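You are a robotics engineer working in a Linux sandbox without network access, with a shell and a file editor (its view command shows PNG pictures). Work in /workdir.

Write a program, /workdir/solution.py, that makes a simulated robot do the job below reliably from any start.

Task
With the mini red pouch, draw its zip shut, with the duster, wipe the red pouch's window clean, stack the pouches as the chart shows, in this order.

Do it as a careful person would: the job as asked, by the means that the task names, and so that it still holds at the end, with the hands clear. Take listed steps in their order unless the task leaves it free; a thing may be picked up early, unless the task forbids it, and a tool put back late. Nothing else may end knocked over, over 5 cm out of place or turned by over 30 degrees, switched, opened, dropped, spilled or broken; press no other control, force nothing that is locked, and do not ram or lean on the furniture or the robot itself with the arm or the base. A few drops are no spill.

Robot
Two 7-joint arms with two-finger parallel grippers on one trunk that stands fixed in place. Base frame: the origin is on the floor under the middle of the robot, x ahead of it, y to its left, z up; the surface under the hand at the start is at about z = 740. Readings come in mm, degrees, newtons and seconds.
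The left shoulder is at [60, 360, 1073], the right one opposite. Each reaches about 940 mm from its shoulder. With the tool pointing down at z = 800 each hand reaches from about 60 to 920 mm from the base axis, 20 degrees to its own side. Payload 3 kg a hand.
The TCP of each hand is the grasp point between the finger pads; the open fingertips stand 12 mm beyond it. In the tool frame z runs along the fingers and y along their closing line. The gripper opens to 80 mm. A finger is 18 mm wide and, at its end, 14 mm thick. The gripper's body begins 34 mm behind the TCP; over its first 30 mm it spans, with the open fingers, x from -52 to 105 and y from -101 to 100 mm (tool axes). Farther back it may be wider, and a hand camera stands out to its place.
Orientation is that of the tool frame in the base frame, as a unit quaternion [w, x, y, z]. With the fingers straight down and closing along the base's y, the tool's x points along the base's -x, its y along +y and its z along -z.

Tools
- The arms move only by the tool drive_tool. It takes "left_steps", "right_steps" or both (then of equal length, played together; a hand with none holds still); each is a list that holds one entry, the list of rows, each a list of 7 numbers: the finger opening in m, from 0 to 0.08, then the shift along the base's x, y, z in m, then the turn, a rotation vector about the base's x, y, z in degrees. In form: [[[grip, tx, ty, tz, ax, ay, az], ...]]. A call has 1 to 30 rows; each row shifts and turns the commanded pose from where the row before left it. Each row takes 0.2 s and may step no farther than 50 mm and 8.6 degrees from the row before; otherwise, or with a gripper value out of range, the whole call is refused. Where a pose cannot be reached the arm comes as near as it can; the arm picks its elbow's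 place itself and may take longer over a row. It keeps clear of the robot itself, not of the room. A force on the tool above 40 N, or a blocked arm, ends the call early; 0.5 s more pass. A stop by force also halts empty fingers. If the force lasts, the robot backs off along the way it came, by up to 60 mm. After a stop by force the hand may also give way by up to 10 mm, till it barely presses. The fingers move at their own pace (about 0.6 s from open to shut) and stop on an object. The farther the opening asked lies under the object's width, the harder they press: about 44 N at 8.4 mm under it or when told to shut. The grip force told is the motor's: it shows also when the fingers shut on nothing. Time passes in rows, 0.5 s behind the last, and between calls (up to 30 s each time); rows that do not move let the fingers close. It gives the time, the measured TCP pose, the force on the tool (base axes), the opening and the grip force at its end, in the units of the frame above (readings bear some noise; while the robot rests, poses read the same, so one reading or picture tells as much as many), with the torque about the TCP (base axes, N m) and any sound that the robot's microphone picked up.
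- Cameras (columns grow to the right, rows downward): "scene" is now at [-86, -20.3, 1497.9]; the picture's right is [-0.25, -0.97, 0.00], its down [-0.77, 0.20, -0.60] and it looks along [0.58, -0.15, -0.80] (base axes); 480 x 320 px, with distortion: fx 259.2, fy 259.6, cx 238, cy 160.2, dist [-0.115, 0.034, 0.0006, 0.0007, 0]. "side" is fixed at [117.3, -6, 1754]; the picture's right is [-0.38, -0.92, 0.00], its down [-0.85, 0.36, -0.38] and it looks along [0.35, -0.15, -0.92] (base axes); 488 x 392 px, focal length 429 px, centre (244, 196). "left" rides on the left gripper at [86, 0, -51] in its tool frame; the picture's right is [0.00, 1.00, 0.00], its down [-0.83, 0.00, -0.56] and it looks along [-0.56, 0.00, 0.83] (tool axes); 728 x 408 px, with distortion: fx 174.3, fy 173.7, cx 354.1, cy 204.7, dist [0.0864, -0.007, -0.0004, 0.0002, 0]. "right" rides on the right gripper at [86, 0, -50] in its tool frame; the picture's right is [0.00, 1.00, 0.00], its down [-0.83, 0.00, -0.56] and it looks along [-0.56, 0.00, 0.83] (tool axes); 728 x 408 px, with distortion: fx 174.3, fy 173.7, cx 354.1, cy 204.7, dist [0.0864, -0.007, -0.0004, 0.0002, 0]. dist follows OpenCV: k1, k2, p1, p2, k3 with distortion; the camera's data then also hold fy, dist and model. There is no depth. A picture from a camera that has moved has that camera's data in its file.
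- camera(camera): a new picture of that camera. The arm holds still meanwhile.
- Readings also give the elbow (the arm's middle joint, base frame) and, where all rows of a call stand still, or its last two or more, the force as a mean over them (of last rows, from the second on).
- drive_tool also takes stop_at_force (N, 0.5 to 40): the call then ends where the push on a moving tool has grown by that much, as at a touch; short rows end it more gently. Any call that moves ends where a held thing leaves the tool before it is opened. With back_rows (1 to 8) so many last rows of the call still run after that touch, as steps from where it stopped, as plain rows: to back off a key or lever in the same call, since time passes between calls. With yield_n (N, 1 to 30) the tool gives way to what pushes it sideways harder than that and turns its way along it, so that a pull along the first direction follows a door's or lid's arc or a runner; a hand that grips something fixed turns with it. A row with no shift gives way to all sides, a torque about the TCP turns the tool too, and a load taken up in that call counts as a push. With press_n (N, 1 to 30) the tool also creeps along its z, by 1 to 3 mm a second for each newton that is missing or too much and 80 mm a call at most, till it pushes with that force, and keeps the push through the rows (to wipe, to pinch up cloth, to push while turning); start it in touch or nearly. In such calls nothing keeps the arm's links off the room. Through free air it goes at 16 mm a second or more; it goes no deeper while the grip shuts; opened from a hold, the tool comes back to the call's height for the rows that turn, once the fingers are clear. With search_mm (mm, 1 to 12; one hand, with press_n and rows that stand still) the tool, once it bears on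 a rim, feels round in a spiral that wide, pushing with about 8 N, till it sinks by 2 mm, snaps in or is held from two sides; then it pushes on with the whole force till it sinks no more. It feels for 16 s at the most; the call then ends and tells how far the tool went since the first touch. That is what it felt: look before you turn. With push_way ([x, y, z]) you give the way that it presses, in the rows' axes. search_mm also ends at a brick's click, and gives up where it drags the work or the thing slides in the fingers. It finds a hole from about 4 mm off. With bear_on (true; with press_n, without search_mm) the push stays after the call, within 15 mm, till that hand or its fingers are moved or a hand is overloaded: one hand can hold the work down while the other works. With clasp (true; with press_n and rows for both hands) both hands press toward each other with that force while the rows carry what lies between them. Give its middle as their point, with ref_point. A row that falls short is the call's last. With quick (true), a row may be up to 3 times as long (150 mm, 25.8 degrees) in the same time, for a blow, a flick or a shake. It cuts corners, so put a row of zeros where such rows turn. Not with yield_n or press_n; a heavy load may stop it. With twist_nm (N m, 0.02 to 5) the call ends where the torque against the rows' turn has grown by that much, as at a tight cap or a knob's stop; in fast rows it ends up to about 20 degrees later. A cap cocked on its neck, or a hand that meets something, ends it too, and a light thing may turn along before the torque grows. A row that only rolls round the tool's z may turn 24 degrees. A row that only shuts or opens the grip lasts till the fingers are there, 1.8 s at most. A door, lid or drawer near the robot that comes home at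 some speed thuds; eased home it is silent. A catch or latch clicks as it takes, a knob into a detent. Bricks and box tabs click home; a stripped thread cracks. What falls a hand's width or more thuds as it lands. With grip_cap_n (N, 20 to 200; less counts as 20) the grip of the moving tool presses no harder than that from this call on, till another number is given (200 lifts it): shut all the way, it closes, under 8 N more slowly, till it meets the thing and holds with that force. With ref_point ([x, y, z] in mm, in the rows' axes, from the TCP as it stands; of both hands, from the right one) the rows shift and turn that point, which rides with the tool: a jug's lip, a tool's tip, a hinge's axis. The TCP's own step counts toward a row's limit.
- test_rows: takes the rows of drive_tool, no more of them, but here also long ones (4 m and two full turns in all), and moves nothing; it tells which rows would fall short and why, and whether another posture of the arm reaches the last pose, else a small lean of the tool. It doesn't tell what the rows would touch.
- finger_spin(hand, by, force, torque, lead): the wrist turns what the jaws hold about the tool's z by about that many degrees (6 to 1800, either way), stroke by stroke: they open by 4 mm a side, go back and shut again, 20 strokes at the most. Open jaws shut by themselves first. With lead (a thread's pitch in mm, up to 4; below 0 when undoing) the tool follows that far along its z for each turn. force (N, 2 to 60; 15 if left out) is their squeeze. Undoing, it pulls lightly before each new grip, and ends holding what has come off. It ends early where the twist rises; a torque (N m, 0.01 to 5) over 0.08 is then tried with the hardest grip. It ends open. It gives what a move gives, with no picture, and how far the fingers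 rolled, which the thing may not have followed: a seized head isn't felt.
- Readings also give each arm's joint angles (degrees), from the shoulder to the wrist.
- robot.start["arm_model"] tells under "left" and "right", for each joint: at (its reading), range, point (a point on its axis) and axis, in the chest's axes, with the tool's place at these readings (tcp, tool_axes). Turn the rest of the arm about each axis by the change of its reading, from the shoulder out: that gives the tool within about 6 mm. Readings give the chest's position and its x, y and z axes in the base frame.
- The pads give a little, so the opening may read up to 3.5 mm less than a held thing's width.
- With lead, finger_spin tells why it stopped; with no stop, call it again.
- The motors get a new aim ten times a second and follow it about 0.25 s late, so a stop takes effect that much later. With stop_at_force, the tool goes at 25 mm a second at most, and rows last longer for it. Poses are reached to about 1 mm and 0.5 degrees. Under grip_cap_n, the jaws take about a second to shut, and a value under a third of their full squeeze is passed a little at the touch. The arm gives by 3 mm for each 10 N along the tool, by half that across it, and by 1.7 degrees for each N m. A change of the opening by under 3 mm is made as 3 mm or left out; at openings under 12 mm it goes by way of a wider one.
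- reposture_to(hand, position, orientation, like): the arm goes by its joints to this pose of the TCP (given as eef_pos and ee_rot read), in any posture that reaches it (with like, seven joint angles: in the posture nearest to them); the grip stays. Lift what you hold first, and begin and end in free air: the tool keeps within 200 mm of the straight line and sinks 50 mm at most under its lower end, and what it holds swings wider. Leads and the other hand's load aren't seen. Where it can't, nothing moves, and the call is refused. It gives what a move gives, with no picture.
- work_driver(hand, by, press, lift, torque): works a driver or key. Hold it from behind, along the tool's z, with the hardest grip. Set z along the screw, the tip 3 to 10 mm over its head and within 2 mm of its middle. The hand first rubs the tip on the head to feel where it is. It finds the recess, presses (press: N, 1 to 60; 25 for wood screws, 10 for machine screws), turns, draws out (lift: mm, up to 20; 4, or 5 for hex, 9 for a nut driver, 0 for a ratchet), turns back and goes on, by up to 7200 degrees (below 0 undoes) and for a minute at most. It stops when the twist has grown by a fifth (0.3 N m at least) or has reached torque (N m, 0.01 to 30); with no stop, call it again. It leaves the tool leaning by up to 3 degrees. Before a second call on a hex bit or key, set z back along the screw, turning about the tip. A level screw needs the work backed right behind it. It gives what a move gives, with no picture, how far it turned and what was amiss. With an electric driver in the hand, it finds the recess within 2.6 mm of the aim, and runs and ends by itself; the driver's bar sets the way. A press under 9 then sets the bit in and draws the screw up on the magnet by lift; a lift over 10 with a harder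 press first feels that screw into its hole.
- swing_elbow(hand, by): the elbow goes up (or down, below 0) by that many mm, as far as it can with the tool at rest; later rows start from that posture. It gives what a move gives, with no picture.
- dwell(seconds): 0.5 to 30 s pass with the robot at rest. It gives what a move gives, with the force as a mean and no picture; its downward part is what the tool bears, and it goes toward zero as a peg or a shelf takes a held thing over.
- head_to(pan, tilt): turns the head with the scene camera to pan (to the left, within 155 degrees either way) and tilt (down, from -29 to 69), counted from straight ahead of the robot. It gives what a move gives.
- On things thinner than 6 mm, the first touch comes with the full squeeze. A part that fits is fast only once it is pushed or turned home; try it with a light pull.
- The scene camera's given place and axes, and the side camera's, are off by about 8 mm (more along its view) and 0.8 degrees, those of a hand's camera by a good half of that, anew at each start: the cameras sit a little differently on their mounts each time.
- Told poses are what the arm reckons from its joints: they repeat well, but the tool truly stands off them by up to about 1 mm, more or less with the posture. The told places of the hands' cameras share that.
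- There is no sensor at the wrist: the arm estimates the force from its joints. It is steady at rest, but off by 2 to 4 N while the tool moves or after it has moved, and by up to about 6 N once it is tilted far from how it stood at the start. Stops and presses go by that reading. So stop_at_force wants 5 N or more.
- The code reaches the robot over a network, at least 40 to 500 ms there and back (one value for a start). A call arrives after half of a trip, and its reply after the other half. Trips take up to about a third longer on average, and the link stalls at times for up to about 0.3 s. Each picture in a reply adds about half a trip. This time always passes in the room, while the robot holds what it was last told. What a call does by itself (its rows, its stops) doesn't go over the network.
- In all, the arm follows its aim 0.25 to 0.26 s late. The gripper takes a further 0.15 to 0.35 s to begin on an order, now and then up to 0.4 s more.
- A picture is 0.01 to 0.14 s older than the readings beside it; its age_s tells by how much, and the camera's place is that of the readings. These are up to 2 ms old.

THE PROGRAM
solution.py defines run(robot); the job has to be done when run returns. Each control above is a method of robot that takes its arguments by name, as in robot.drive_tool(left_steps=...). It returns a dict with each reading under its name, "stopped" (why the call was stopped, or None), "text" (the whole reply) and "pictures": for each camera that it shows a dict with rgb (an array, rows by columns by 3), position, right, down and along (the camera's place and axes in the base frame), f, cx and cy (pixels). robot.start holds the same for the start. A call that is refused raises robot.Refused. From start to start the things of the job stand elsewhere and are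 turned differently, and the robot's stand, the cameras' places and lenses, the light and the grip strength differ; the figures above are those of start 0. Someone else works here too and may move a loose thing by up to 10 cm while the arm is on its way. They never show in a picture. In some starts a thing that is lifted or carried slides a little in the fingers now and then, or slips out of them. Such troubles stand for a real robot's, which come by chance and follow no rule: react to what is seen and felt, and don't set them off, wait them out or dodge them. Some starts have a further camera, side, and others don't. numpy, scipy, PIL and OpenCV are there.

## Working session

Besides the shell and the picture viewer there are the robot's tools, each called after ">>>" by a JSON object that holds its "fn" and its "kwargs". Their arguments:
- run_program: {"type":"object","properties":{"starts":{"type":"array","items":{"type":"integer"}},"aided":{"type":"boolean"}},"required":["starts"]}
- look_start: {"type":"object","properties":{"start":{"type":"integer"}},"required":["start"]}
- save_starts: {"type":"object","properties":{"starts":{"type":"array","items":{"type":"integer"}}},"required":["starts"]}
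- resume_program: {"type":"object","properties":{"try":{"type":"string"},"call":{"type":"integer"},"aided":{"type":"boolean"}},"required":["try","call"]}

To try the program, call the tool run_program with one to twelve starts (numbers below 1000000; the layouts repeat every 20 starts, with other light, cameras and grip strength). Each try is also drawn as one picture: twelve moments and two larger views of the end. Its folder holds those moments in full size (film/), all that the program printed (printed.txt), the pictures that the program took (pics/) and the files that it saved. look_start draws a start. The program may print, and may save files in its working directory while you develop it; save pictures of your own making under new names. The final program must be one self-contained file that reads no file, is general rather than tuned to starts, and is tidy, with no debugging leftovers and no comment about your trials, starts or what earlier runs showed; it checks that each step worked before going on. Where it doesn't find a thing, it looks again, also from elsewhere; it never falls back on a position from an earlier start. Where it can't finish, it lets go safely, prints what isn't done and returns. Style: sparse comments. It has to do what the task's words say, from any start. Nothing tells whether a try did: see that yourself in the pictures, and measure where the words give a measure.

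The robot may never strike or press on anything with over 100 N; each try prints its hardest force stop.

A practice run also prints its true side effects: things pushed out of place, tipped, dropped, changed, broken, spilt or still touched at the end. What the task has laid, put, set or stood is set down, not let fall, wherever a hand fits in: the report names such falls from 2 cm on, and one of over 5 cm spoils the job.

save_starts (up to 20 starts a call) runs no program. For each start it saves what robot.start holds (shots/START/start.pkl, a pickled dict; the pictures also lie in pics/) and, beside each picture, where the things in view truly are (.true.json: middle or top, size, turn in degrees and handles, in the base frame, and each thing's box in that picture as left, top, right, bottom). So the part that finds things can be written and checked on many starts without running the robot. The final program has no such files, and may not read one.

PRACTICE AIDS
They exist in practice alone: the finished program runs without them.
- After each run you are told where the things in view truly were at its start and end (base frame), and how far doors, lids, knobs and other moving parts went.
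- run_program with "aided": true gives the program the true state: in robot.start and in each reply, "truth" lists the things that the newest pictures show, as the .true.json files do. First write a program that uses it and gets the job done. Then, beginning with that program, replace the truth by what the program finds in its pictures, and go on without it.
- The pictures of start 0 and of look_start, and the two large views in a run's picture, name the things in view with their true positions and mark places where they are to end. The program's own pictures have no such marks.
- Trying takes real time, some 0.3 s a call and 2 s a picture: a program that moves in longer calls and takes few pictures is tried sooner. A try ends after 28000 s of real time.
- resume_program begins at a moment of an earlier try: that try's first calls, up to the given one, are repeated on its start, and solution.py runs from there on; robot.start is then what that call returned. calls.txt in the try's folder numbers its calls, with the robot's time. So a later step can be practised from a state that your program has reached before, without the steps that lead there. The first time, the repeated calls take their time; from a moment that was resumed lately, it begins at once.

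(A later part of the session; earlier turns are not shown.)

```bash
cd /workdir && mkdir -p tmp && cat > tmp/summ.py <<'E'
import pickle, json, glob, numpy as np, cv2
ims=[];ims2=[]
for s in range(20):
    d=pickle.load(open(f'shots/{s}/start.pkl','rb'))
    th={}
    for f in glob.glob(f'shots/{s}/pics/*.true.json'):
        for t in json.load(open(f))['things']:
            th[(t['name'],tuple(t['centre']))]=t
    print('START',s,list(d['pictures']),d['left_eef_pos'],d['right_eef_pos'],d['chest position'],d['chest axes'][0],d['head pan, tilt'], d['pictures']['scene']['f'], d['pictures']['left']['f'], d['pictures']['left']['rgb'].shape,d['pictures']['scene']['rgb'].shape)
    for k in sorted(th):
        t=th[k]
        print('   ',t['name'],t['centre'],t.get('size',''),t.get('yaw',''),t.get('corners',''))
    ims.append(d['pictures']['scene']['rgb'])
    ims2.append(d['pictures']['side']['rgb'])
for n,I in (('scene',ims),('side',ims2)):
  for h in range(2):
    J=[cv2.resize(i,(I[0].shape[1],I[0].shape[0])) for i in I[h*12:h*12+12]]
    while len(J)%3: J.append(J[0]*0)
    M=np.vstack([np.hstack(J[i:i+3]) for i in range(0,len(J),3)])
    cv2.imwrite(f'tmp/all_{n}{h}.png',M[...,::-1])
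E
python3 tmp/summ.py
```

```text
START 0 ['scene', 'right', 'left', 'side'] [622.2, -44.1, 1003.9] [478.9, -496.0, 996.8] [-0.1, 0.1, 1072.9] [1.0, 0.0004, 0.0] [-14.6, 52.9] 259.2 174.3 (408, 728, 3) (320, 480, 3)
    duster [370.0, -370.0, 751.0]   [[321.0, -318.0, 750.0], [320.0, -422.0, 750.0], [419.0, -422.0, 750.0], [420.0, -317.0, 750.0]]
    mini blue pouch [380.0, 128.0, 761.0]   [[335.0, 200.0, 757.0], [335.0, 60.0, 764.0], [434.0, 56.0, 750.0], [426.0, 201.0, 757.0]]
    mini blue pouch [545.0, -34.0, 761.0]   [[500.0, 38.0, 757.0], [500.0, -102.0, 757.0], [599.0, -106.0, 750.0], [590.0, 39.0, 764.0]]
    mini blue pouch [545.0, 153.0, 761.0]   [[499.0, 226.0, 757.0], [500.0, 85.0, 763.0], [598.0, 81.0, 750.0], [591.0, 226.0, 757.0]]
    mini red pouch [367.0, -142.0, 768.0]   [[305.0, -208.0, 767.0], [415.0, -210.0, 761.0], [415.0, -70.0, 761.0], [325.0, -69.0, 771.0]]
    packing card [525.0, -502.0, 804.0] [160.0, 110.0, 2.0] 0.0 
    packing card [525.0, -466.0, 804.0] [160.0, 110.0, 2.0] 0.0 
    packing card [525.0, -430.0, 804.0] [160.0, 110.0, 2.0] 0.0 
    packing card [525.0, -394.0, 804.0] [160.0, 110.0, 2.0] 0.0 
    pouch batch board [455.0, -140.0, 755.0] [760.0, 330.0, 31.0] -90.0 
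    white stacking plate [540.0, -245.0, 753.0] [200.0, 145.0, 8.0] -90.0 
START 1 ['scene', 'right', 'left', 'side'] [566.7, 18.0, 1080.5] [511.4, -435.9, 1016.9] [0.1, 0.1, 1073.2] [1.0, 0.0004, 0.0] [-7.0, 50.3] 210.6 174.3 (408, 728, 3) (320, 480, 3)
    duster [420.0, -320.0, 751.0]   [[371.0, -268.0, 750.0], [370.0, -372.0, 750.0], [469.0, -372.0, 750.0], [470.0, -267.0, 750.0]]
    mini blue pouch [430.0, 178.0, 761.0]   [[385.0, 250.0, 757.0], [385.0, 110.0, 764.0], [484.0, 106.0, 750.0], [476.0, 251.0, 757.0]]
    mini blue pouch [595.0, 16.0, 761.0]   [[550.0, 88.0, 757.0], [550.0, -52.0, 757.0], [649.0, -56.0, 750.0], [640.0, 89.0, 764.0]]
    mini blue pouch [595.0, 203.0, 761.0]   [[549.0, 277.0, 757.0], [550.0, 135.0, 763.0], [648.0, 131.0, 750.0], [641.0, 276.0, 757.0]]
    mini red pouch [417.0, -92.0, 768.0]   [[355.0, -158.0, 767.0], [465.0, -160.0, 761.0], [465.0, -20.0, 761.0], [375.0, -19.0, 771.0]]
    packing card [575.0, -452.0, 804.0] [160.0, 110.0, 2.0] 0.0 
    packing card [575.0, -416.0, 804.0] [160.0, 110.0, 2.0] 0.0 
    packing card [575.0, -380.0, 804.0] [160.0, 110.0, 2.0] 0.0 
    packing card [575.0, -344.0, 804.0] [160.0, 110.0, 2.0] 0.0 
    pouch batch board [505.0, -90.0, 755.0] [760.0, 330.0, 31.0] -90.0 
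    white stacking plate [646.0, -189.0, 753.0] [200.0, 145.0, 8.0] 94.0 
START 2 ['scene', 'right', 'left', 'side'] [676.1, 23.3, 999.2] [474.4, -477.0, 1013.7] [0.1, -0.1, 1073.0] [1.0, 0.0004, 0.0] [-10.8, 48.1] 230.0 174.3 (408, 728, 3) (320, 480, 3)
    duster [520.0, -370.0, 751.0]   [[471.0, -318.0, 750.0], [470.0, -422.0, 750.0], [569.0, -422.0, 750.0], [570.0, -317.0, 750.0]]
    mini blue pouch [530.0, 128.0, 761.0]   [[485.0, 200.0, 757.0], [485.0, 60.0, 764.0], [584.0, 56.0, 750.0], [576.0, 201.0, 757.0]]
    mini blue pouch [695.0, -34.0, 761.0]   [[650.0, 38.0, 757.0], [650.0, -102.0, 757.0], [749.0, -106.0, 750.0], [740.0, 39.0, 764.0]]
    mini blue pouch [695.0, 153.0, 761.0]   [[649.0, 227.0, 757.0], [650.0, 85.0, 763.0], [748.0, 81.0, 750.0], [741.0, 226.0, 757.0]]
    mini red pouch [517.0, -142.0, 768.0]   [[455.0, -208.0, 767.0], [565.0, -210.0, 761.0], [565.0, -70.0, 761.0], [475.0, -69.0, 771.0]]
    packing card [675.0, -501.0, 804.0] [160.0, 110.0, 2.0] 0.0 
    packing card [675.0, -465.0, 804.0] [160.0, 110.0, 2.0] 0.0 
    packing card [675.0, -429.0, 804.0] [160.0, 110.0, 2.0] 0.0 
    packing card [675.0, -393.0, 804.0] [160.0, 110.0, 2.0] 0.0 
    pouch batch board [605.0, -140.0, 755.0] [760.0, 330.0, 31.0] -90.0 
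    white stacking plate [690.0, -245.0, 753.0] [200.0, 145.0, 8.0] -90.0 
START 3 ['scene', 'right', 'left', 'side'] [483.5, -39.0, 1025.2] [370.1, -488.7, 1041.8] [0.1, -0.1, 1072.9] [1.0, 0.0004, 0.0] [-10.8, 49.2] 205.5 174.3 (408, 728, 3) (320, 480, 3)
    duster [420.0, -420.0, 751.0]   [[371.0, -368.0, 750.0], [370.0, -472.0, 750.0], [469.0, -472.0, 750.0], [470.0, -367.0, 750.0]]
    mini blue pouch [430.0, 78.0, 761.0]   [[385.0, 150.0, 757.0], [385.0, 10.0, 764.0], [484.0, 6.0, 750.0], [476.0, 151.0, 757.0]]
    mini blue pouch [595.0, -84.0, 761.0]   [[550.0, -12.0, 757.0], [550.0, -152.0, 757.0], [649.0, -156.0, 750.0], [641.0, -11.0, 764.0]]
    mini blue pouch [595.0, 103.0, 761.0]   [[549.0, 177.0, 757.0], [550.0, 35.0, 763.0], [648.0, 31.0, 750.0], [641.0, 176.0, 757.0]]
    mini red pouch [417.0, -192.0, 768.0]   [[355.0, -258.0, 767.0], [465.0, -260.0, 761.0], [465.0, -120.0, 761.0], [375.0, -119.0, 771.0]]
    packing card [575.0, -552.0, 804.0] [160.0, 110.0, 2.0] 0.0 
    packing card [575.0, -516.0, 804.0] [160.0, 110.0, 2.0] 0.0 
    packing card [575.0, -480.0, 804.0] [160.0, 110.0, 2.0] 0.0 
    packing card [575.0, -444.0, 804.0] [160.0, 110.0, 2.0] 0.0 
    pouch batch board [505.0, -190.0, 755.0] [760.0, 330.0, 31.0] -90.0 
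    white stacking plate [602.0, -316.0, 753.0] [200.0, 145.0, 8.0] -164.0 
START 4 ['scene', 'right', 'left', 'side'] [535.8, 115.8, 1026.1] [511.0, -432.3, 1059.4] [-0.1, -0.0, 1073.1] [1.0, 0.0, 0.0] [-9.4, 46.6] 259.2 174.3 (408, 728, 3) (320, 480, 3)
    duster [570.0, -320.0, 751.0]   [[521.0, -268.0, 750.0], [520.0, -372.0, 750.0], [619.0, -372.0, 750.0], [620.0, -268.0, 750.0]]
    mini blue pouch [580.0, 178.0, 761.0]   [[535.0, 250.0, 757.0], [535.0, 110.0, 764.0], [634.0, 106.0, 750.0], [626.0, 251.0, 757.0]]
    mini blue pouch [745.0, 16.0, 761.0]   [[700.0, 88.0, 757.0], [700.0, -52.0, 757.0], [799.0, -56.0, 750.0], [790.0, 89.0, 764.0]]
    mini blue pouch [745.0, 203.0, 761.0]   [[699.0, 276.0, 757.0], [700.0, 135.0, 763.0], [798.0, 131.0, 750.0], [791.0, 276.0, 757.0]]
    mini red pouch [567.0, -92.0, 768.0]   [[505.0, -158.0, 767.0], [615.0, -160.0, 761.0], [615.0, -20.0, 761.0], [525.0, -20.0, 771.0]]
    packing card [725.0, -452.0, 804.0] [160.0, 110.0, 2.0] 0.0 
    packing card [725.0, -416.0, 804.0] [160.0, 110.0, 2.0] 0.0 
    packing card [725.0, -380.0, 804.0] [160.0, 110.0, 2.0] 0.0 
    packing card [725.0, -344.0, 804.0] [160.0, 110.0, 2.0] 0.0 
    pouch batch board [655.0, -90.0, 755.0] [760.0, 330.0, 31.0] -90.0 
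    white stacking plate [740.0, -195.0, 753.0] [200.0, 145.0, 8.0] -90.0 
START 5 ['scene', 'right', 'left', 'side'] [408.4, 38.9, 1069.6] [446.6, -269.7, 1075.9] [0.1, 0.1, 1073.1] [1.0, 0.0004, 0.0] [-5.1, 48.4] 248.7 174.3 (408, 728, 3) (320, 480, 3)
    duster [470.0, -270.0, 751.0]   [[421.0, -218.0, 750.0], [420.0, -322.0, 750.0], [519.0, -322.0, 750.0], [520.0, -217.0, 750.0]]
    mini blue pouch [480.0, 228.0, 761.0]   [[435.0, 300.0, 757.0], [435.0, 160.0, 764.0], [534.0, 156.0, 750.0], [526.0, 301.0, 757.0]]
    mini blue pouch [645.0, 66.0, 761.0]   [[600.0, 138.0, 757.0], [600.0, -2.0, 757.0], [699.0, -6.0, 750.0], [690.0, 139.0, 764.0]]
    mini blue pouch [645.0, 253.0, 761.0]   [[599.0, 327.0, 757.0], [600.0, 185.0, 763.0], [698.0, 181.0, 750.0], [691.0, 326.0, 757.0]]
    mini red pouch [467.0, -42.0, 768.0]   [[405.0, -108.0, 767.0], [515.0, -110.0, 761.0], [515.0, 30.0, 761.0], [425.0, 31.0, 771.0]]
    packing card [625.0, -401.0, 804.0] [160.0, 110.0, 2.0] 0.0 
    packing card [625.0, -365.0, 804.0] [160.0, 110.0, 2.0] 0.0 
    packing card [625.0, -329.0, 804.0] [160.0, 110.0, 2.0] 0.0 
    packing card [625.0, -293.0, 804.0] [160.0, 110.0, 2.0] 0.0 
    pouch batch board [555.0, -40.0, 755.0] [760.0, 330.0, 31.0] -90.0 
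    white stacking plate [640.0, -145.0, 753.0] [200.0, 145.0, 8.0] -90.0 
START 6 ['scene', 'right', 'left', 'side'] [569.8, 110.7, 983.9] [501.9, -385.9, 1000.8] [0.1, -0.1, 1073.2] [1.0, 0.0004, 0.0] [-0.5, 50.7] 215.1 174.3 (408, 728, 3) (320, 480, 3)
    duster [470.0, -270.0, 751.0]   [[421.0, -218.0, 750.0], [420.0, -322.0, 750.0], [519.0, -322.0, 750.0], [520.0, -217.0, 750.0]]
    mini blue pouch [480.0, 228.0, 761.0]   [[435.0, 300.0, 757.0], [435.0, 160.0, 764.0], [534.0, 156.0, 750.0], [526.0, 301.0, 757.0]]
    mini blue pouch [645.0, 66.0, 761.0]   [[600.0, 138.0, 757.0], [600.0, -2.0, 757.0], [699.0, -6.0, 750.0], [690.0, 139.0, 764.0]]
    mini blue pouch [645.0, 253.0, 761.0]   [[599.0, 327.0, 757.0], [600.0, 185.0, 763.0], [698.0, 181.0, 750.0], [691.0, 326.0, 757.0]]
    mini red pouch [467.0, -42.0, 768.0]   [[405.0, -108.0, 767.0], [515.0, -110.0, 761.0], [515.0, 30.0, 761.0], [425.0, 31.0, 771.0]]
    packing card [625.0, -401.0, 804.0] [160.0, 110.0, 2.0] 0.0 
    packing card [625.0, -365.0, 804.0] [160.0, 110.0, 2.0] 0.0 
    packing card [625.0, -329.0, 804.0] [160.0, 110.0, 2.0] 0.0 
    packing card [625.0, -293.0, 804.0] [160.0, 110.0, 2.0] 0.0 
    pouch batch board [555.0, -40.0, 755.0] [760.0, 330.0, 31.0] -90.0 
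    white stacking plate [668.0, -141.0, 753.0] [200.0, 145.0, 8.0] -102.0 
START 7 ['scene', 'right', 'left', 'side'] [685.2, 33.9, 1052.3] [465.4, -493.2, 1066.3] [-0.0, -0.0, 1073.1] [1.0, 0.0004, 0.0] [-14.1, 48.4] 245.1 174.3 (408, 728, 3) (320, 480, 3)
    duster [470.0, -370.0, 751.0]   [[421.0, -318.0, 750.0], [420.0, -422.0, 750.0], [519.0, -422.0, 750.0], [520.0, -317.0, 750.0]]
    mini blue pouch [480.0, 128.0, 761.0]   [[435.0, 200.0, 757.0], [435.0, 60.0, 764.0], [534.0, 56.0, 750.0], [526.0, 201.0, 757.0]]
    mini blue pouch [645.0, -34.0, 761.0]   [[600.0, 38.0, 757.0], [600.0, -102.0, 757.0], [699.0, -106.0, 750.0], [690.0, 39.0, 764.0]]
    mini blue pouch [645.0, 153.0, 761.0]   [[599.0, 227.0, 757.0], [600.0, 85.0, 763.0], [698.0, 81.0, 750.0], [691.0, 226.0, 757.0]]
    mini red pouch [467.0, -142.0, 768.0]   [[405.0, -208.0, 767.0], [515.0, -210.0, 761.0], [515.0, -70.0, 761.0], [425.0, -69.0, 771.0]]
    packing card [625.0, -501.0, 804.0] [160.0, 110.0, 2.0] 0.0 
    packing card [625.0, -465.0, 804.0] [160.0, 110.0, 2.0] 0.0 
    packing card [625.0, -429.0, 804.0] [160.0, 110.0, 2.0] 0.0 
    packing card [625.0, -393.0, 804.0] [160.0, 110.0, 2.0] 0.0 
    pouch batch board [555.0, -140.0, 755.0] [760.0, 330.0, 31.0] -90.0 
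    white stacking plate [628.0, -239.0, 753.0] [200.0, 145.0, 8.0] -80.0 
START 8 ['scene', 'right', 'left', 'side'] [484.1, 35.5, 1045.0] [471.7, -456.8, 1080.8] [-0.0, 0.2, 1073.1] [1.0, 0.0004, 0.0] [-10.2, 52.6] 272.8 174.3 (408, 728, 3) (320, 480, 3)
    duster [370.0, -320.0, 751.0]   [[321.0, -268.0, 750.0], [320.0, -372.0, 750.0], [419.0, -372.0, 750.0], [420.0, -267.0, 750.0]]
    mini blue pouch [380.0, 178.0, 761.0]   [[335.0, 250.0, 757.0], [335.0, 110.0, 764.0], [434.0, 106.0, 750.0], [426.0, 251.0, 757.0]]
    mini blue pouch [545.0, 16.0, 761.0]   [[500.0, 88.0, 757.0], [500.0, -52.0, 757.0], [599.0, -56.0, 750.0], [590.0, 89.0, 764.0]]
    mini blue pouch [545.0, 203.0, 761.0]   [[499.0, 276.0, 757.0], [500.0, 135.0, 763.0], [598.0, 131.0, 750.0], [591.0, 276.0, 757.0]]
    mini red pouch [367.0, -92.0, 768.0]   [[305.0, -158.0, 767.0], [415.0, -160.0, 761.0], [415.0, -20.0, 761.0], [325.0, -19.0, 771.0]]
    packing card [525.0, -452.0, 804.0] [160.0, 110.0, 2.0] 0.0 
    packing card [525.0, -416.0, 804.0] [160.0, 110.0, 2.0] 0.0 
    packing card [525.0, -380.0, 804.0] [160.0, 110.0, 2.0] 0.0 
    packing card [525.0, -344.0, 804.0] [160.0, 110.0, 2.0] 0.0 
    pouch batch board [455.0, -90.0, 755.0] [760.0, 330.0, 31.0] -90.0 
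    white stacking plate [556.0, -199.0, 753.0] [200.0, 145.0, 8.0] 45.0 
START 9 ['scene', 'right', 'left', 'side'] [479.6, 74.0, 995.1] [494.5, -383.6, 992.1] [0.0, -0.1, 1072.9] [1.0, 0.0004, 0.0] [-2.9, 45.8] 212.1 174.3 (408, 728, 3) (320, 480, 3)
    duster [570.0, -270.0, 751.0]   [[521.0, -218.0, 750.0], [520.0, -322.0, 750.0], [619.0, -322.0, 750.0], [620.0, -217.0, 750.0]]
    mini blue pouch [580.0, 228.0, 761.0]   [[535.0, 300.0, 757.0], [535.0, 160.0, 764.0], [634.0, 157.0, 750.0], [626.0, 301.0, 757.0]]
    mini blue pouch [745.0, 66.0, 761.0]   [[700.0, 138.0, 757.0], [700.0, -2.0, 757.0], [799.0, -6.0, 750.0], [790.0, 139.0, 764.0]]
    mini blue pouch [745.0, 253.0, 761.0]   [[699.0, 327.0, 757.0], [700.0, 185.0, 763.0], [798.0, 181.0, 750.0], [791.0, 326.0, 757.0]]
    mini red pouch [567.0, -42.0, 768.0]   [[505.0, -108.0, 767.0], [615.0, -110.0, 761.0], [615.0, 30.0, 761.0], [525.0, 31.0, 771.0]]
    packing card [725.0, -401.0, 804.0] [160.0, 110.0, 2.0] 0.0 
    packing card [725.0, -365.0, 804.0] [160.0, 110.0, 2.0] 0.0 
    packing card [725.0, -329.0, 804.0] [160.0, 110.0, 2.0] 0.0 
    packing card [725.0, -293.0, 804.0] [160.0, 110.0, 2.0] 0.0 
    pouch batch board [655.0, -40.0, 755.0] [760.0, 330.0, 31.0] -90.0 
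    white stacking plate [740.0, -145.0, 753.0] [200.0, 145.0, 8.0] -90.0 
START 10 ['scene', 'right', 'left', 'side'] [610.5, 100.0, 1072.7] [445.7, -330.1, 1078.0] [0.2, -0.1, 1073.0] [1.0, 0.0, 0.0] [-3.7, 45.9] 240.0 174.3 (408, 728, 3) (320, 480, 3)
    duster [520.0, -320.0, 751.0]   [[471.0, -268.0, 750.0], [470.0, -372.0, 750.0], [569.0, -372.0, 750.0], [570.0, -268.0, 750.0]]
    mini blue pouch [530.0, 178.0, 761.0]   [[485.0, 250.0, 757.0], [485.0, 110.0, 764.0], [584.0, 106.0, 750.0], [576.0, 251.0, 757.0]]
    mini blue pouch [695.0, 16.0, 761.0]   [[650.0, 88.0, 757.0], [650.0, -52.0, 757.0], [749.0, -56.0, 750.0], [740.0, 89.0, 764.0]]
    mini blue pouch [695.0, 203.0, 761.0]   [[649.0, 276.0, 757.0], [650.0, 135.0, 763.0], [748.0, 131.0, 750.0], [741.0, 276.0, 757.0]]
    mini red pouch [517.0, -92.0, 768.0]   [[455.0, -158.0, 767.0], [565.0, -160.0, 761.0], [565.0, -20.0, 761.0], [475.0, -20.0, 771.0]]
    packing card [675.0, -452.0, 804.0] [160.0, 110.0, 2.0] 0.0 
    packing card [675.0, -416.0, 804.0] [160.0, 110.0, 2.0] 0.0 
    packing card [675.0, -380.0, 804.0] [160.0, 110.0, 2.0] 0.0 
    packing card [675.0, -344.0, 804.0] [160.0, 110.0, 2.0] 0.0 
    pouch batch board [605.0, -90.0, 755.0] [760.0, 330.0, 31.0] -90.0 
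    white stacking plate [690.0, -195.0, 753.0] [200.0, 145.0, 8.0] -90.0 
START 11 ['scene', 'right', 'left', 'side'] [592.8, -21.8, 1072.7] [228.4, -744.7, 997.5] [0.0, 0.1, 1073.0] [1.0, 0.0004, 0.0] [-14.6, 46.8] 260.9 174.3 (408, 728, 3) (320, 480, 3)
    duster [520.0, -420.0, 751.0]   [[471.0, -368.0, 750.0], [470.0, -472.0, 750.0], [569.0, -472.0, 750.0], [570.0, -367.0, 750.0]]
    mini blue pouch [530.0, 78.0, 761.0]   [[485.0, 150.0, 757.0], [485.0, 10.0, 764.0], [584.0, 6.0, 750.0], [576.0, 151.0, 757.0]]
    mini blue pouch [695.0, -84.0, 761.0]   [[650.0, -12.0, 757.0], [650.0, -152.0, 757.0], [749.0, -156.0, 750.0], [741.0, -11.0, 764.0]]
    mini blue pouch [695.0, 103.0, 761.0]   [[649.0, 177.0, 757.0], [650.0, 35.0, 763.0], [748.0, 31.0, 750.0], [741.0, 176.0, 757.0]]
    mini red pouch [517.0, -192.0, 768.0]   [[455.0, -258.0, 767.0], [565.0, -260.0, 761.0], [565.0, -120.0, 761.0], [475.0, -119.0, 771.0]]
    packing card [675.0, -551.0, 804.0] [160.0, 110.0, 2.0] 0.0 
    packing card [675.0, -515.0, 804.0] [160.0, 110.0, 2.0] 0.0 
    packing card [675.0, -479.0, 804.0] [160.0, 110.0, 2.0] 0.0 
    packing card [675.0, -443.0, 804.0] [160.0, 110.0, 2.0] 0.0 
    pouch batch board [605.0, -190.0, 755.0] [760.0, 330.0, 31.0] -90.0 
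    white stacking plate [690.0, -295.0, 753.0] [200.0, 145.0, 8.0] -90.0 
START 12 ['scene', 'right', 'left', 'side'] [696.4, 46.8, 1007.4] [453.8, -427.6, 1081.2] [0.0, -0.0, 1073.0] [1.0, 0.0004, 0.0] [-12.9, 48.2] 240.3 174.3 (408, 728, 3) (320, 480, 3)
    duster [470.0, -370.0, 751.0]   [[421.0, -318.0, 750.0], [420.0, -422.0, 750.0], [519.0, -422.0, 750.0], [520.0, -317.0, 750.0]]
    mini blue pouch [480.0, 128.0, 761.0]   [[435.0, 200.0, 757.0], [435.0, 60.0, 764.0], [534.0, 56.0, 750.0], [526.0, 201.0, 757.0]]
    mini blue pouch [645.0, -34.0, 761.0]   [[600.0, 38.0, 757.0], [600.0, -102.0, 757.0], [699.0, -106.0, 750.0], [690.0, 39.0, 764.0]]
    mini blue pouch [645.0, 153.0, 761.0]   [[599.0, 227.0, 757.0], [600.0, 85.0, 763.0], [698.0, 81.0, 750.0], [691.0, 226.0, 757.0]]
    mini red pouch [467.0, -142.0, 768.0]   [[405.0, -208.0, 767.0], [515.0, -210.0, 761.0], [515.0, -70.0, 761.0], [425.0, -69.0, 771.0]]
    packing card [625.0, -501.0, 804.0] [160.0, 110.0, 2.0] 0.0 
    packing card [625.0, -465.0, 804.0] [160.0, 110.0, 2.0] 0.0 
    packing card [625.0, -429.0, 804.0] [160.0, 110.0, 2.0] 0.0 
    packing card [625.0, -393.0, 804.0] [160.0, 110.0, 2.0] 0.0 
    pouch batch board [555.0, -140.0, 755.0] [760.0, 330.0, 31.0] -90.0 
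    white stacking plate [680.0, -268.0, 753.0] [200.0, 145.0, 8.0] 93.0 
START 13 ['scene', 'right', 'left', 'side'] [532.3, 22.5, 1053.8] [525.6, -418.8, 1028.0] [0.1, 0.1, 1073.0] [1.0, 0.0004, 0.0] [-11.3, 48.5] 254.9 174.3 (408, 728, 3) (320, 480, 3)
    duster [470.0, -370.0, 751.0]   [[421.0, -318.0, 750.0], [420.0, -422.0, 750.0], [519.0, -422.0, 750.0], [520.0, -317.0, 750.0]]
    mini blue pouch [480.0, 128.0, 761.0]   [[435.0, 200.0, 757.0], [435.0, 60.0, 764.0], [534.0, 56.0, 750.0], [526.0, 201.0, 757.0]]
    mini blue pouch [645.0, -34.0, 761.0]   [[600.0, 38.0, 757.0], [600.0, -102.0, 757.0], [699.0, -106.0, 750.0], [690.0, 39.0, 764.0]]
    mini blue pouch [645.0, 153.0, 761.0]   [[599.0, 227.0, 757.0], [600.0, 85.0, 763.0], [698.0, 81.0, 750.0], [691.0, 226.0, 757.0]]
    mini red pouch [467.0, -142.0, 768.0]   [[405.0, -208.0, 767.0], [515.0, -210.0, 761.0], [515.0, -70.0, 761.0], [425.0, -69.0, 771.0]]
    packing card [625.0, -501.0, 804.0] [160.0, 110.0, 2.0] 0.0 
    packing card [625.0, -465.0, 804.0] [160.0, 110.0, 2.0] 0.0 
    packing card [625.0, -429.0, 804.0] [160.0, 110.0, 2.0] 0.0 
    packing card [625.0, -393.0, 804.0] [160.0, 110.0, 2.0] 0.0 
    pouch batch board [555.0, -140.0, 755.0] [760.0, 330.0, 31.0] -90.0 
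    white stacking plate [640.0, -245.0, 753.0] [200.0, 145.0, 8.0] -90.0 
START 14 ['scene', 'right', 'left', 'side'] [531.5, 42.4, 1045.9] [510.2, -431.9, 1013.7] [0.1, -0.2, 1073.1] [1.0, 0.0004, 0.0] [-15.1, 49.9] 210.7 174.3 (408, 728, 3) (320, 480, 3)
    duster [420.0, -370.0, 751.0]   [[371.0, -318.0, 750.0], [370.0, -422.0, 750.0], [469.0, -422.0, 750.0], [470.0, -317.0, 750.0]]
    mini blue pouch [430.0, 128.0, 761.0]   [[385.0, 200.0, 757.0], [385.0, 60.0, 764.0], [484.0, 56.0, 750.0], [476.0, 201.0, 757.0]]
    mini blue pouch [595.0, -34.0, 761.0]   [[550.0, 38.0, 757.0], [550.0, -102.0, 757.0], [649.0, -106.0, 750.0], [640.0, 39.0, 764.0]]
    mini blue pouch [595.0, 153.0, 761.0]   [[549.0, 227.0, 757.0], [550.0, 85.0, 763.0], [648.0, 81.0, 750.0], [641.0, 226.0, 757.0]]
    mini red pouch [417.0, -142.0, 768.0]   [[355.0, -208.0, 767.0], [465.0, -210.0, 761.0], [465.0, -70.0, 761.0], [375.0, -69.0, 771.0]]
    packing card [575.0, -502.0, 804.0] [160.0, 110.0, 2.0] 0.0 
    packing card [575.0, -466.0, 804.0] [160.0, 110.0, 2.0] 0.0 
    packing card [575.0, -430.0, 804.0] [160.0, 110.0, 2.0] 0.0 
    packing card [575.0, -394.0, 804.0] [160.0, 110.0, 2.0] 0.0 
    pouch batch board [505.0, -140.0, 755.0] [760.0, 330.0, 31.0] -90.0 
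    white stacking plate [590.0, -245.0, 753.0] [200.0, 145.0, 8.0] -90.0 
START 15 ['scene', 'right', 'left', 'side'] [522.8, 138.2, 1007.8] [452.2, -290.7, 986.5] [-0.1, -0.0, 1073.0] [1.0, 0.0004, 0.0] [-8.0, 51.4] 258.5 174.3 (408, 728, 3) (320, 480, 3)
    duster [420.0, -270.0, 751.0]   [[371.0, -218.0, 750.0], [370.0, -322.0, 750.0], [469.0, -322.0, 750.0], [470.0, -217.0, 750.0]]
    mini blue pouch [430.0, 228.0, 761.0]   [[385.0, 300.0, 757.0], [385.0, 160.0, 764.0], [484.0, 156.0, 750.0], [476.0, 301.0, 757.0]]
    mini blue pouch [595.0, 66.0, 761.0]   [[550.0, 138.0, 757.0], [550.0, -2.0, 757.0], [649.0, -6.0, 750.0], [640.0, 139.0, 764.0]]
    mini blue pouch [595.0, 253.0, 761.0]   [[549.0, 327.0, 757.0], [550.0, 185.0, 763.0], [648.0, 181.0, 750.0], [641.0, 326.0, 757.0]]
    mini red pouch [417.0, -42.0, 768.0]   [[355.0, -108.0, 767.0], [465.0, -110.0, 761.0], [465.0, 30.0, 761.0], [375.0, 31.0, 771.0]]
    packing card [575.0, -402.0, 804.0] [160.0, 110.0, 2.0] 0.0 
    packing card [575.0, -366.0, 804.0] [160.0, 110.0, 2.0] 0.0 
    packing card [575.0, -330.0, 804.0] [160.0, 110.0, 2.0] 0.0 
    packing card [575.0, -294.0, 804.0] [160.0, 110.0, 2.0] 0.0 
    pouch batch board [505.0, -40.0, 755.0] [760.0, 330.0, 31.0] -90.0 
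    white stacking plate [590.0, -145.0, 753.0] [200.0, 145.0, 8.0] -90.0 
START 16 ['scene', 'right', 'left', 'side'] [603.1, 142.1, 1004.5] [508.8, -295.4, 1049.2] [0.1, 0.0, 1073.0] [1.0, 0.0004, 0.0] [-7.0, 46.9] 217.9 174.3 (408, 728, 3) (320, 480, 3)
    duster [520.0, -270.0, 751.0]   [[471.0, -218.0, 750.0], [470.0, -322.0, 750.0], [569.0, -322.0, 750.0], [570.0, -217.0, 750.0]]
    mini blue pouch [530.0, 228.0, 761.0]   [[485.0, 300.0, 757.0], [485.0, 160.0, 764.0], [584.0, 156.0, 750.0], [576.0, 301.0, 757.0]]
    mini blue pouch [695.0, 66.0, 761.0]   [[650.0, 138.0, 757.0], [650.0, -2.0, 757.0], [749.0, -6.0, 750.0], [740.0, 139.0, 764.0]]
    mini blue pouch [695.0, 253.0, 761.0]   [[649.0, 327.0, 757.0], [650.0, 185.0, 763.0], [748.0, 181.0, 750.0], [741.0, 326.0, 757.0]]
    mini red pouch [517.0, -42.0, 768.0]   [[455.0, -108.0, 767.0], [565.0, -110.0, 761.0], [565.0, 30.0, 761.0], [475.0, 31.0, 771.0]]
    packing card [675.0, -401.0, 804.0] [160.0, 110.0, 2.0] 0.0 
    packing card [675.0, -365.0, 804.0] [160.0, 110.0, 2.0] 0.0 
    packing card [675.0, -329.0, 804.0] [160.0, 110.0, 2.0] 0.0 
    packing card [675.0, -293.0, 804.0] [160.0, 110.0, 2.0] 0.0 
    pouch batch board [605.0, -40.0, 755.0] [760.0, 330.0, 31.0] -90.0 
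    white stacking plate [690.0, -145.0, 753.0] [200.0, 145.0, 8.0] -90.0 
START 17 ['scene', 'right', 'left', 'side'] [634.2, 169.1, 1072.7] [531.5, -331.1, 1078.8] [-0.1, 0.2, 1073.0] [1.0, 0.0, 0.0] [-0.5, 52.6] 203.7 174.3 (408, 728, 3) (320, 480, 3)
    duster [420.0, -270.0, 751.0]   [[371.0, -218.0, 750.0], [370.0, -322.0, 750.0], [469.0, -322.0, 750.0], [470.0, -218.0, 750.0]]
    mini blue pouch [430.0, 228.0, 761.0]   [[385.0, 300.0, 757.0], [385.0, 160.0, 764.0], [484.0, 156.0, 750.0], [476.0, 301.0, 757.0]]
    mini blue pouch [595.0, 66.0, 761.0]   [[550.0, 138.0, 757.0], [550.0, -2.0, 757.0], [649.0, -6.0, 750.0], [640.0, 139.0, 764.0]]
    mini blue pouch [595.0, 253.0, 761.0]   [[549.0, 326.0, 757.0], [550.0, 185.0, 763.0], [648.0, 181.0, 750.0], [641.0, 326.0, 757.0]]
    mini red pouch [417.0, -42.0, 768.0]   [[355.0, -108.0, 767.0], [465.0, -110.0, 761.0], [465.0, 30.0, 761.0], [375.0, 30.0, 771.0]]
    packing card [575.0, -402.0, 804.0] [160.0, 110.0, 2.0] 0.0 
    packing card [575.0, -366.0, 804.0] [160.0, 110.0, 2.0] 0.0 
    packing card [575.0, -330.0, 804.0] [160.0, 110.0, 2.0] 0.0 
    packing card [575.0, -294.0, 804.0] [160.0, 110.0, 2.0] 0.0 
    pouch batch board [505.0, -40.0, 755.0] [760.0, 330.0, 31.0] -90.0 
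    white stacking plate [590.0, -145.0, 753.0] [200.0, 145.0, 8.0] -90.0 
START 18 ['scene', 'right', 'left', 'side'] [480.9, 62.1, 1038.4] [473.8, -375.1, 1077.3] [0.0, -0.2, 1073.0] [1.0, 0.0, 0.0] [0.4, 48.6] 271.6 174.3 (408, 728, 3) (320, 480, 3)
    duster [520.0, -270.0, 751.0]   [[471.0, -218.0, 750.0], [470.0, -322.0, 750.0], [569.0, -322.0, 750.0], [570.0, -218.0, 750.0]]
    mini blue pouch [530.0, 228.0, 761.0]   [[485.0, 300.0, 757.0], [485.0, 160.0, 764.0], [584.0, 156.0, 750.0], [576.0, 301.0, 757.0]]
    mini blue pouch [695.0, 66.0, 761.0]   [[650.0, 138.0, 757.0], [650.0, -2.0, 757.0], [749.0, -6.0, 750.0], [740.0, 139.0, 764.0]]
    mini blue pouch [695.0, 253.0, 761.0]   [[649.0, 326.0, 757.0], [650.0, 185.0, 763.0], [748.0, 181.0, 750.0], [741.0, 326.0, 757.0]]
    mini red pouch [517.0, -42.0, 768.0]   [[455.0, -108.0, 767.0], [565.0, -110.0, 761.0], [565.0, 30.0, 761.0], [475.0, 30.0, 771.0]]
    packing card [675.0, -402.0, 804.0] [160.0, 110.0, 2.0] 0.0 
    packing card [675.0, -366.0, 804.0] [160.0, 110.0, 2.0] 0.0 
    packing card [675.0, -330.0, 804.0] [160.0, 110.0, 2.0] 0.0 
    packing card [675.0, -294.0, 804.0] [160.0, 110.0, 2.0] 0.0 
    pouch batch board [605.0, -40.0, 755.0] [760.0, 330.0, 31.0] -90.0 
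    white stacking plate [690.0, -145.0, 753.0] [200.0, 145.0, 8.0] -90.0 
START 19 ['scene', 'right', 'left', 'side'] [545.4, 146.8, 1052.3] [510.6, -408.3, 1003.5] [-0.0, -0.0, 1073.0] [1.0, 0.0004, 0.0] [-6.0, 46.3] 255.5 174.3 (408, 728, 3) (320, 480, 3)
    duster [520.0, -270.0, 751.0]   [[471.0, -218.0, 750.0], [470.0, -322.0, 750.0], [569.0, -322.0, 750.0], [570.0, -217.0, 750.0]]
    mini blue pouch [530.0, 228.0, 761.0]   [[485.0, 300.0, 757.0], [485.0, 160.0, 764.0], [584.0, 156.0, 750.0], [576.0, 301.0, 757.0]]
    mini blue pouch [695.0, 66.0, 761.0]   [[650.0, 138.0, 757.0], [650.0, -2.0, 757.0], [749.0, -6.0, 750.0], [740.0, 139.0, 764.0]]
    mini blue pouch [695.0, 253.0, 761.0]   [[649.0, 327.0, 757.0], [650.0, 185.0, 763.0], [748.0, 181.0, 750.0], [741.0, 326.0, 757.0]]
    mini red pouch [517.0, -42.0, 768.0]   [[455.0, -108.0, 767.0], [565.0, -110.0, 761.0], [565.0, 30.0, 761.0], [475.0, 31.0, 771.0]]
    packing card [675.0, -401.0, 804.0] [160.0, 110.0, 2.0] 0.0 
    packing card [675.0, -365.0, 804.0] [160.0, 110.0, 2.0] 0.0 
    packing card [675.0, -329.0, 804.0] [160.0, 110.0, 2.0] 0.0 
    packing card [675.0, -293.0, 804.0] [160.0, 110.0, 2.0] 0.0 
    pouch batch board [605.0, -40.0, 755.0] [760.0, 330.0, 31.0] -90.0 
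    white stacking plate [690.0, -145.0, 753.0] [200.0, 145.0, 8.0] -90.0 
```

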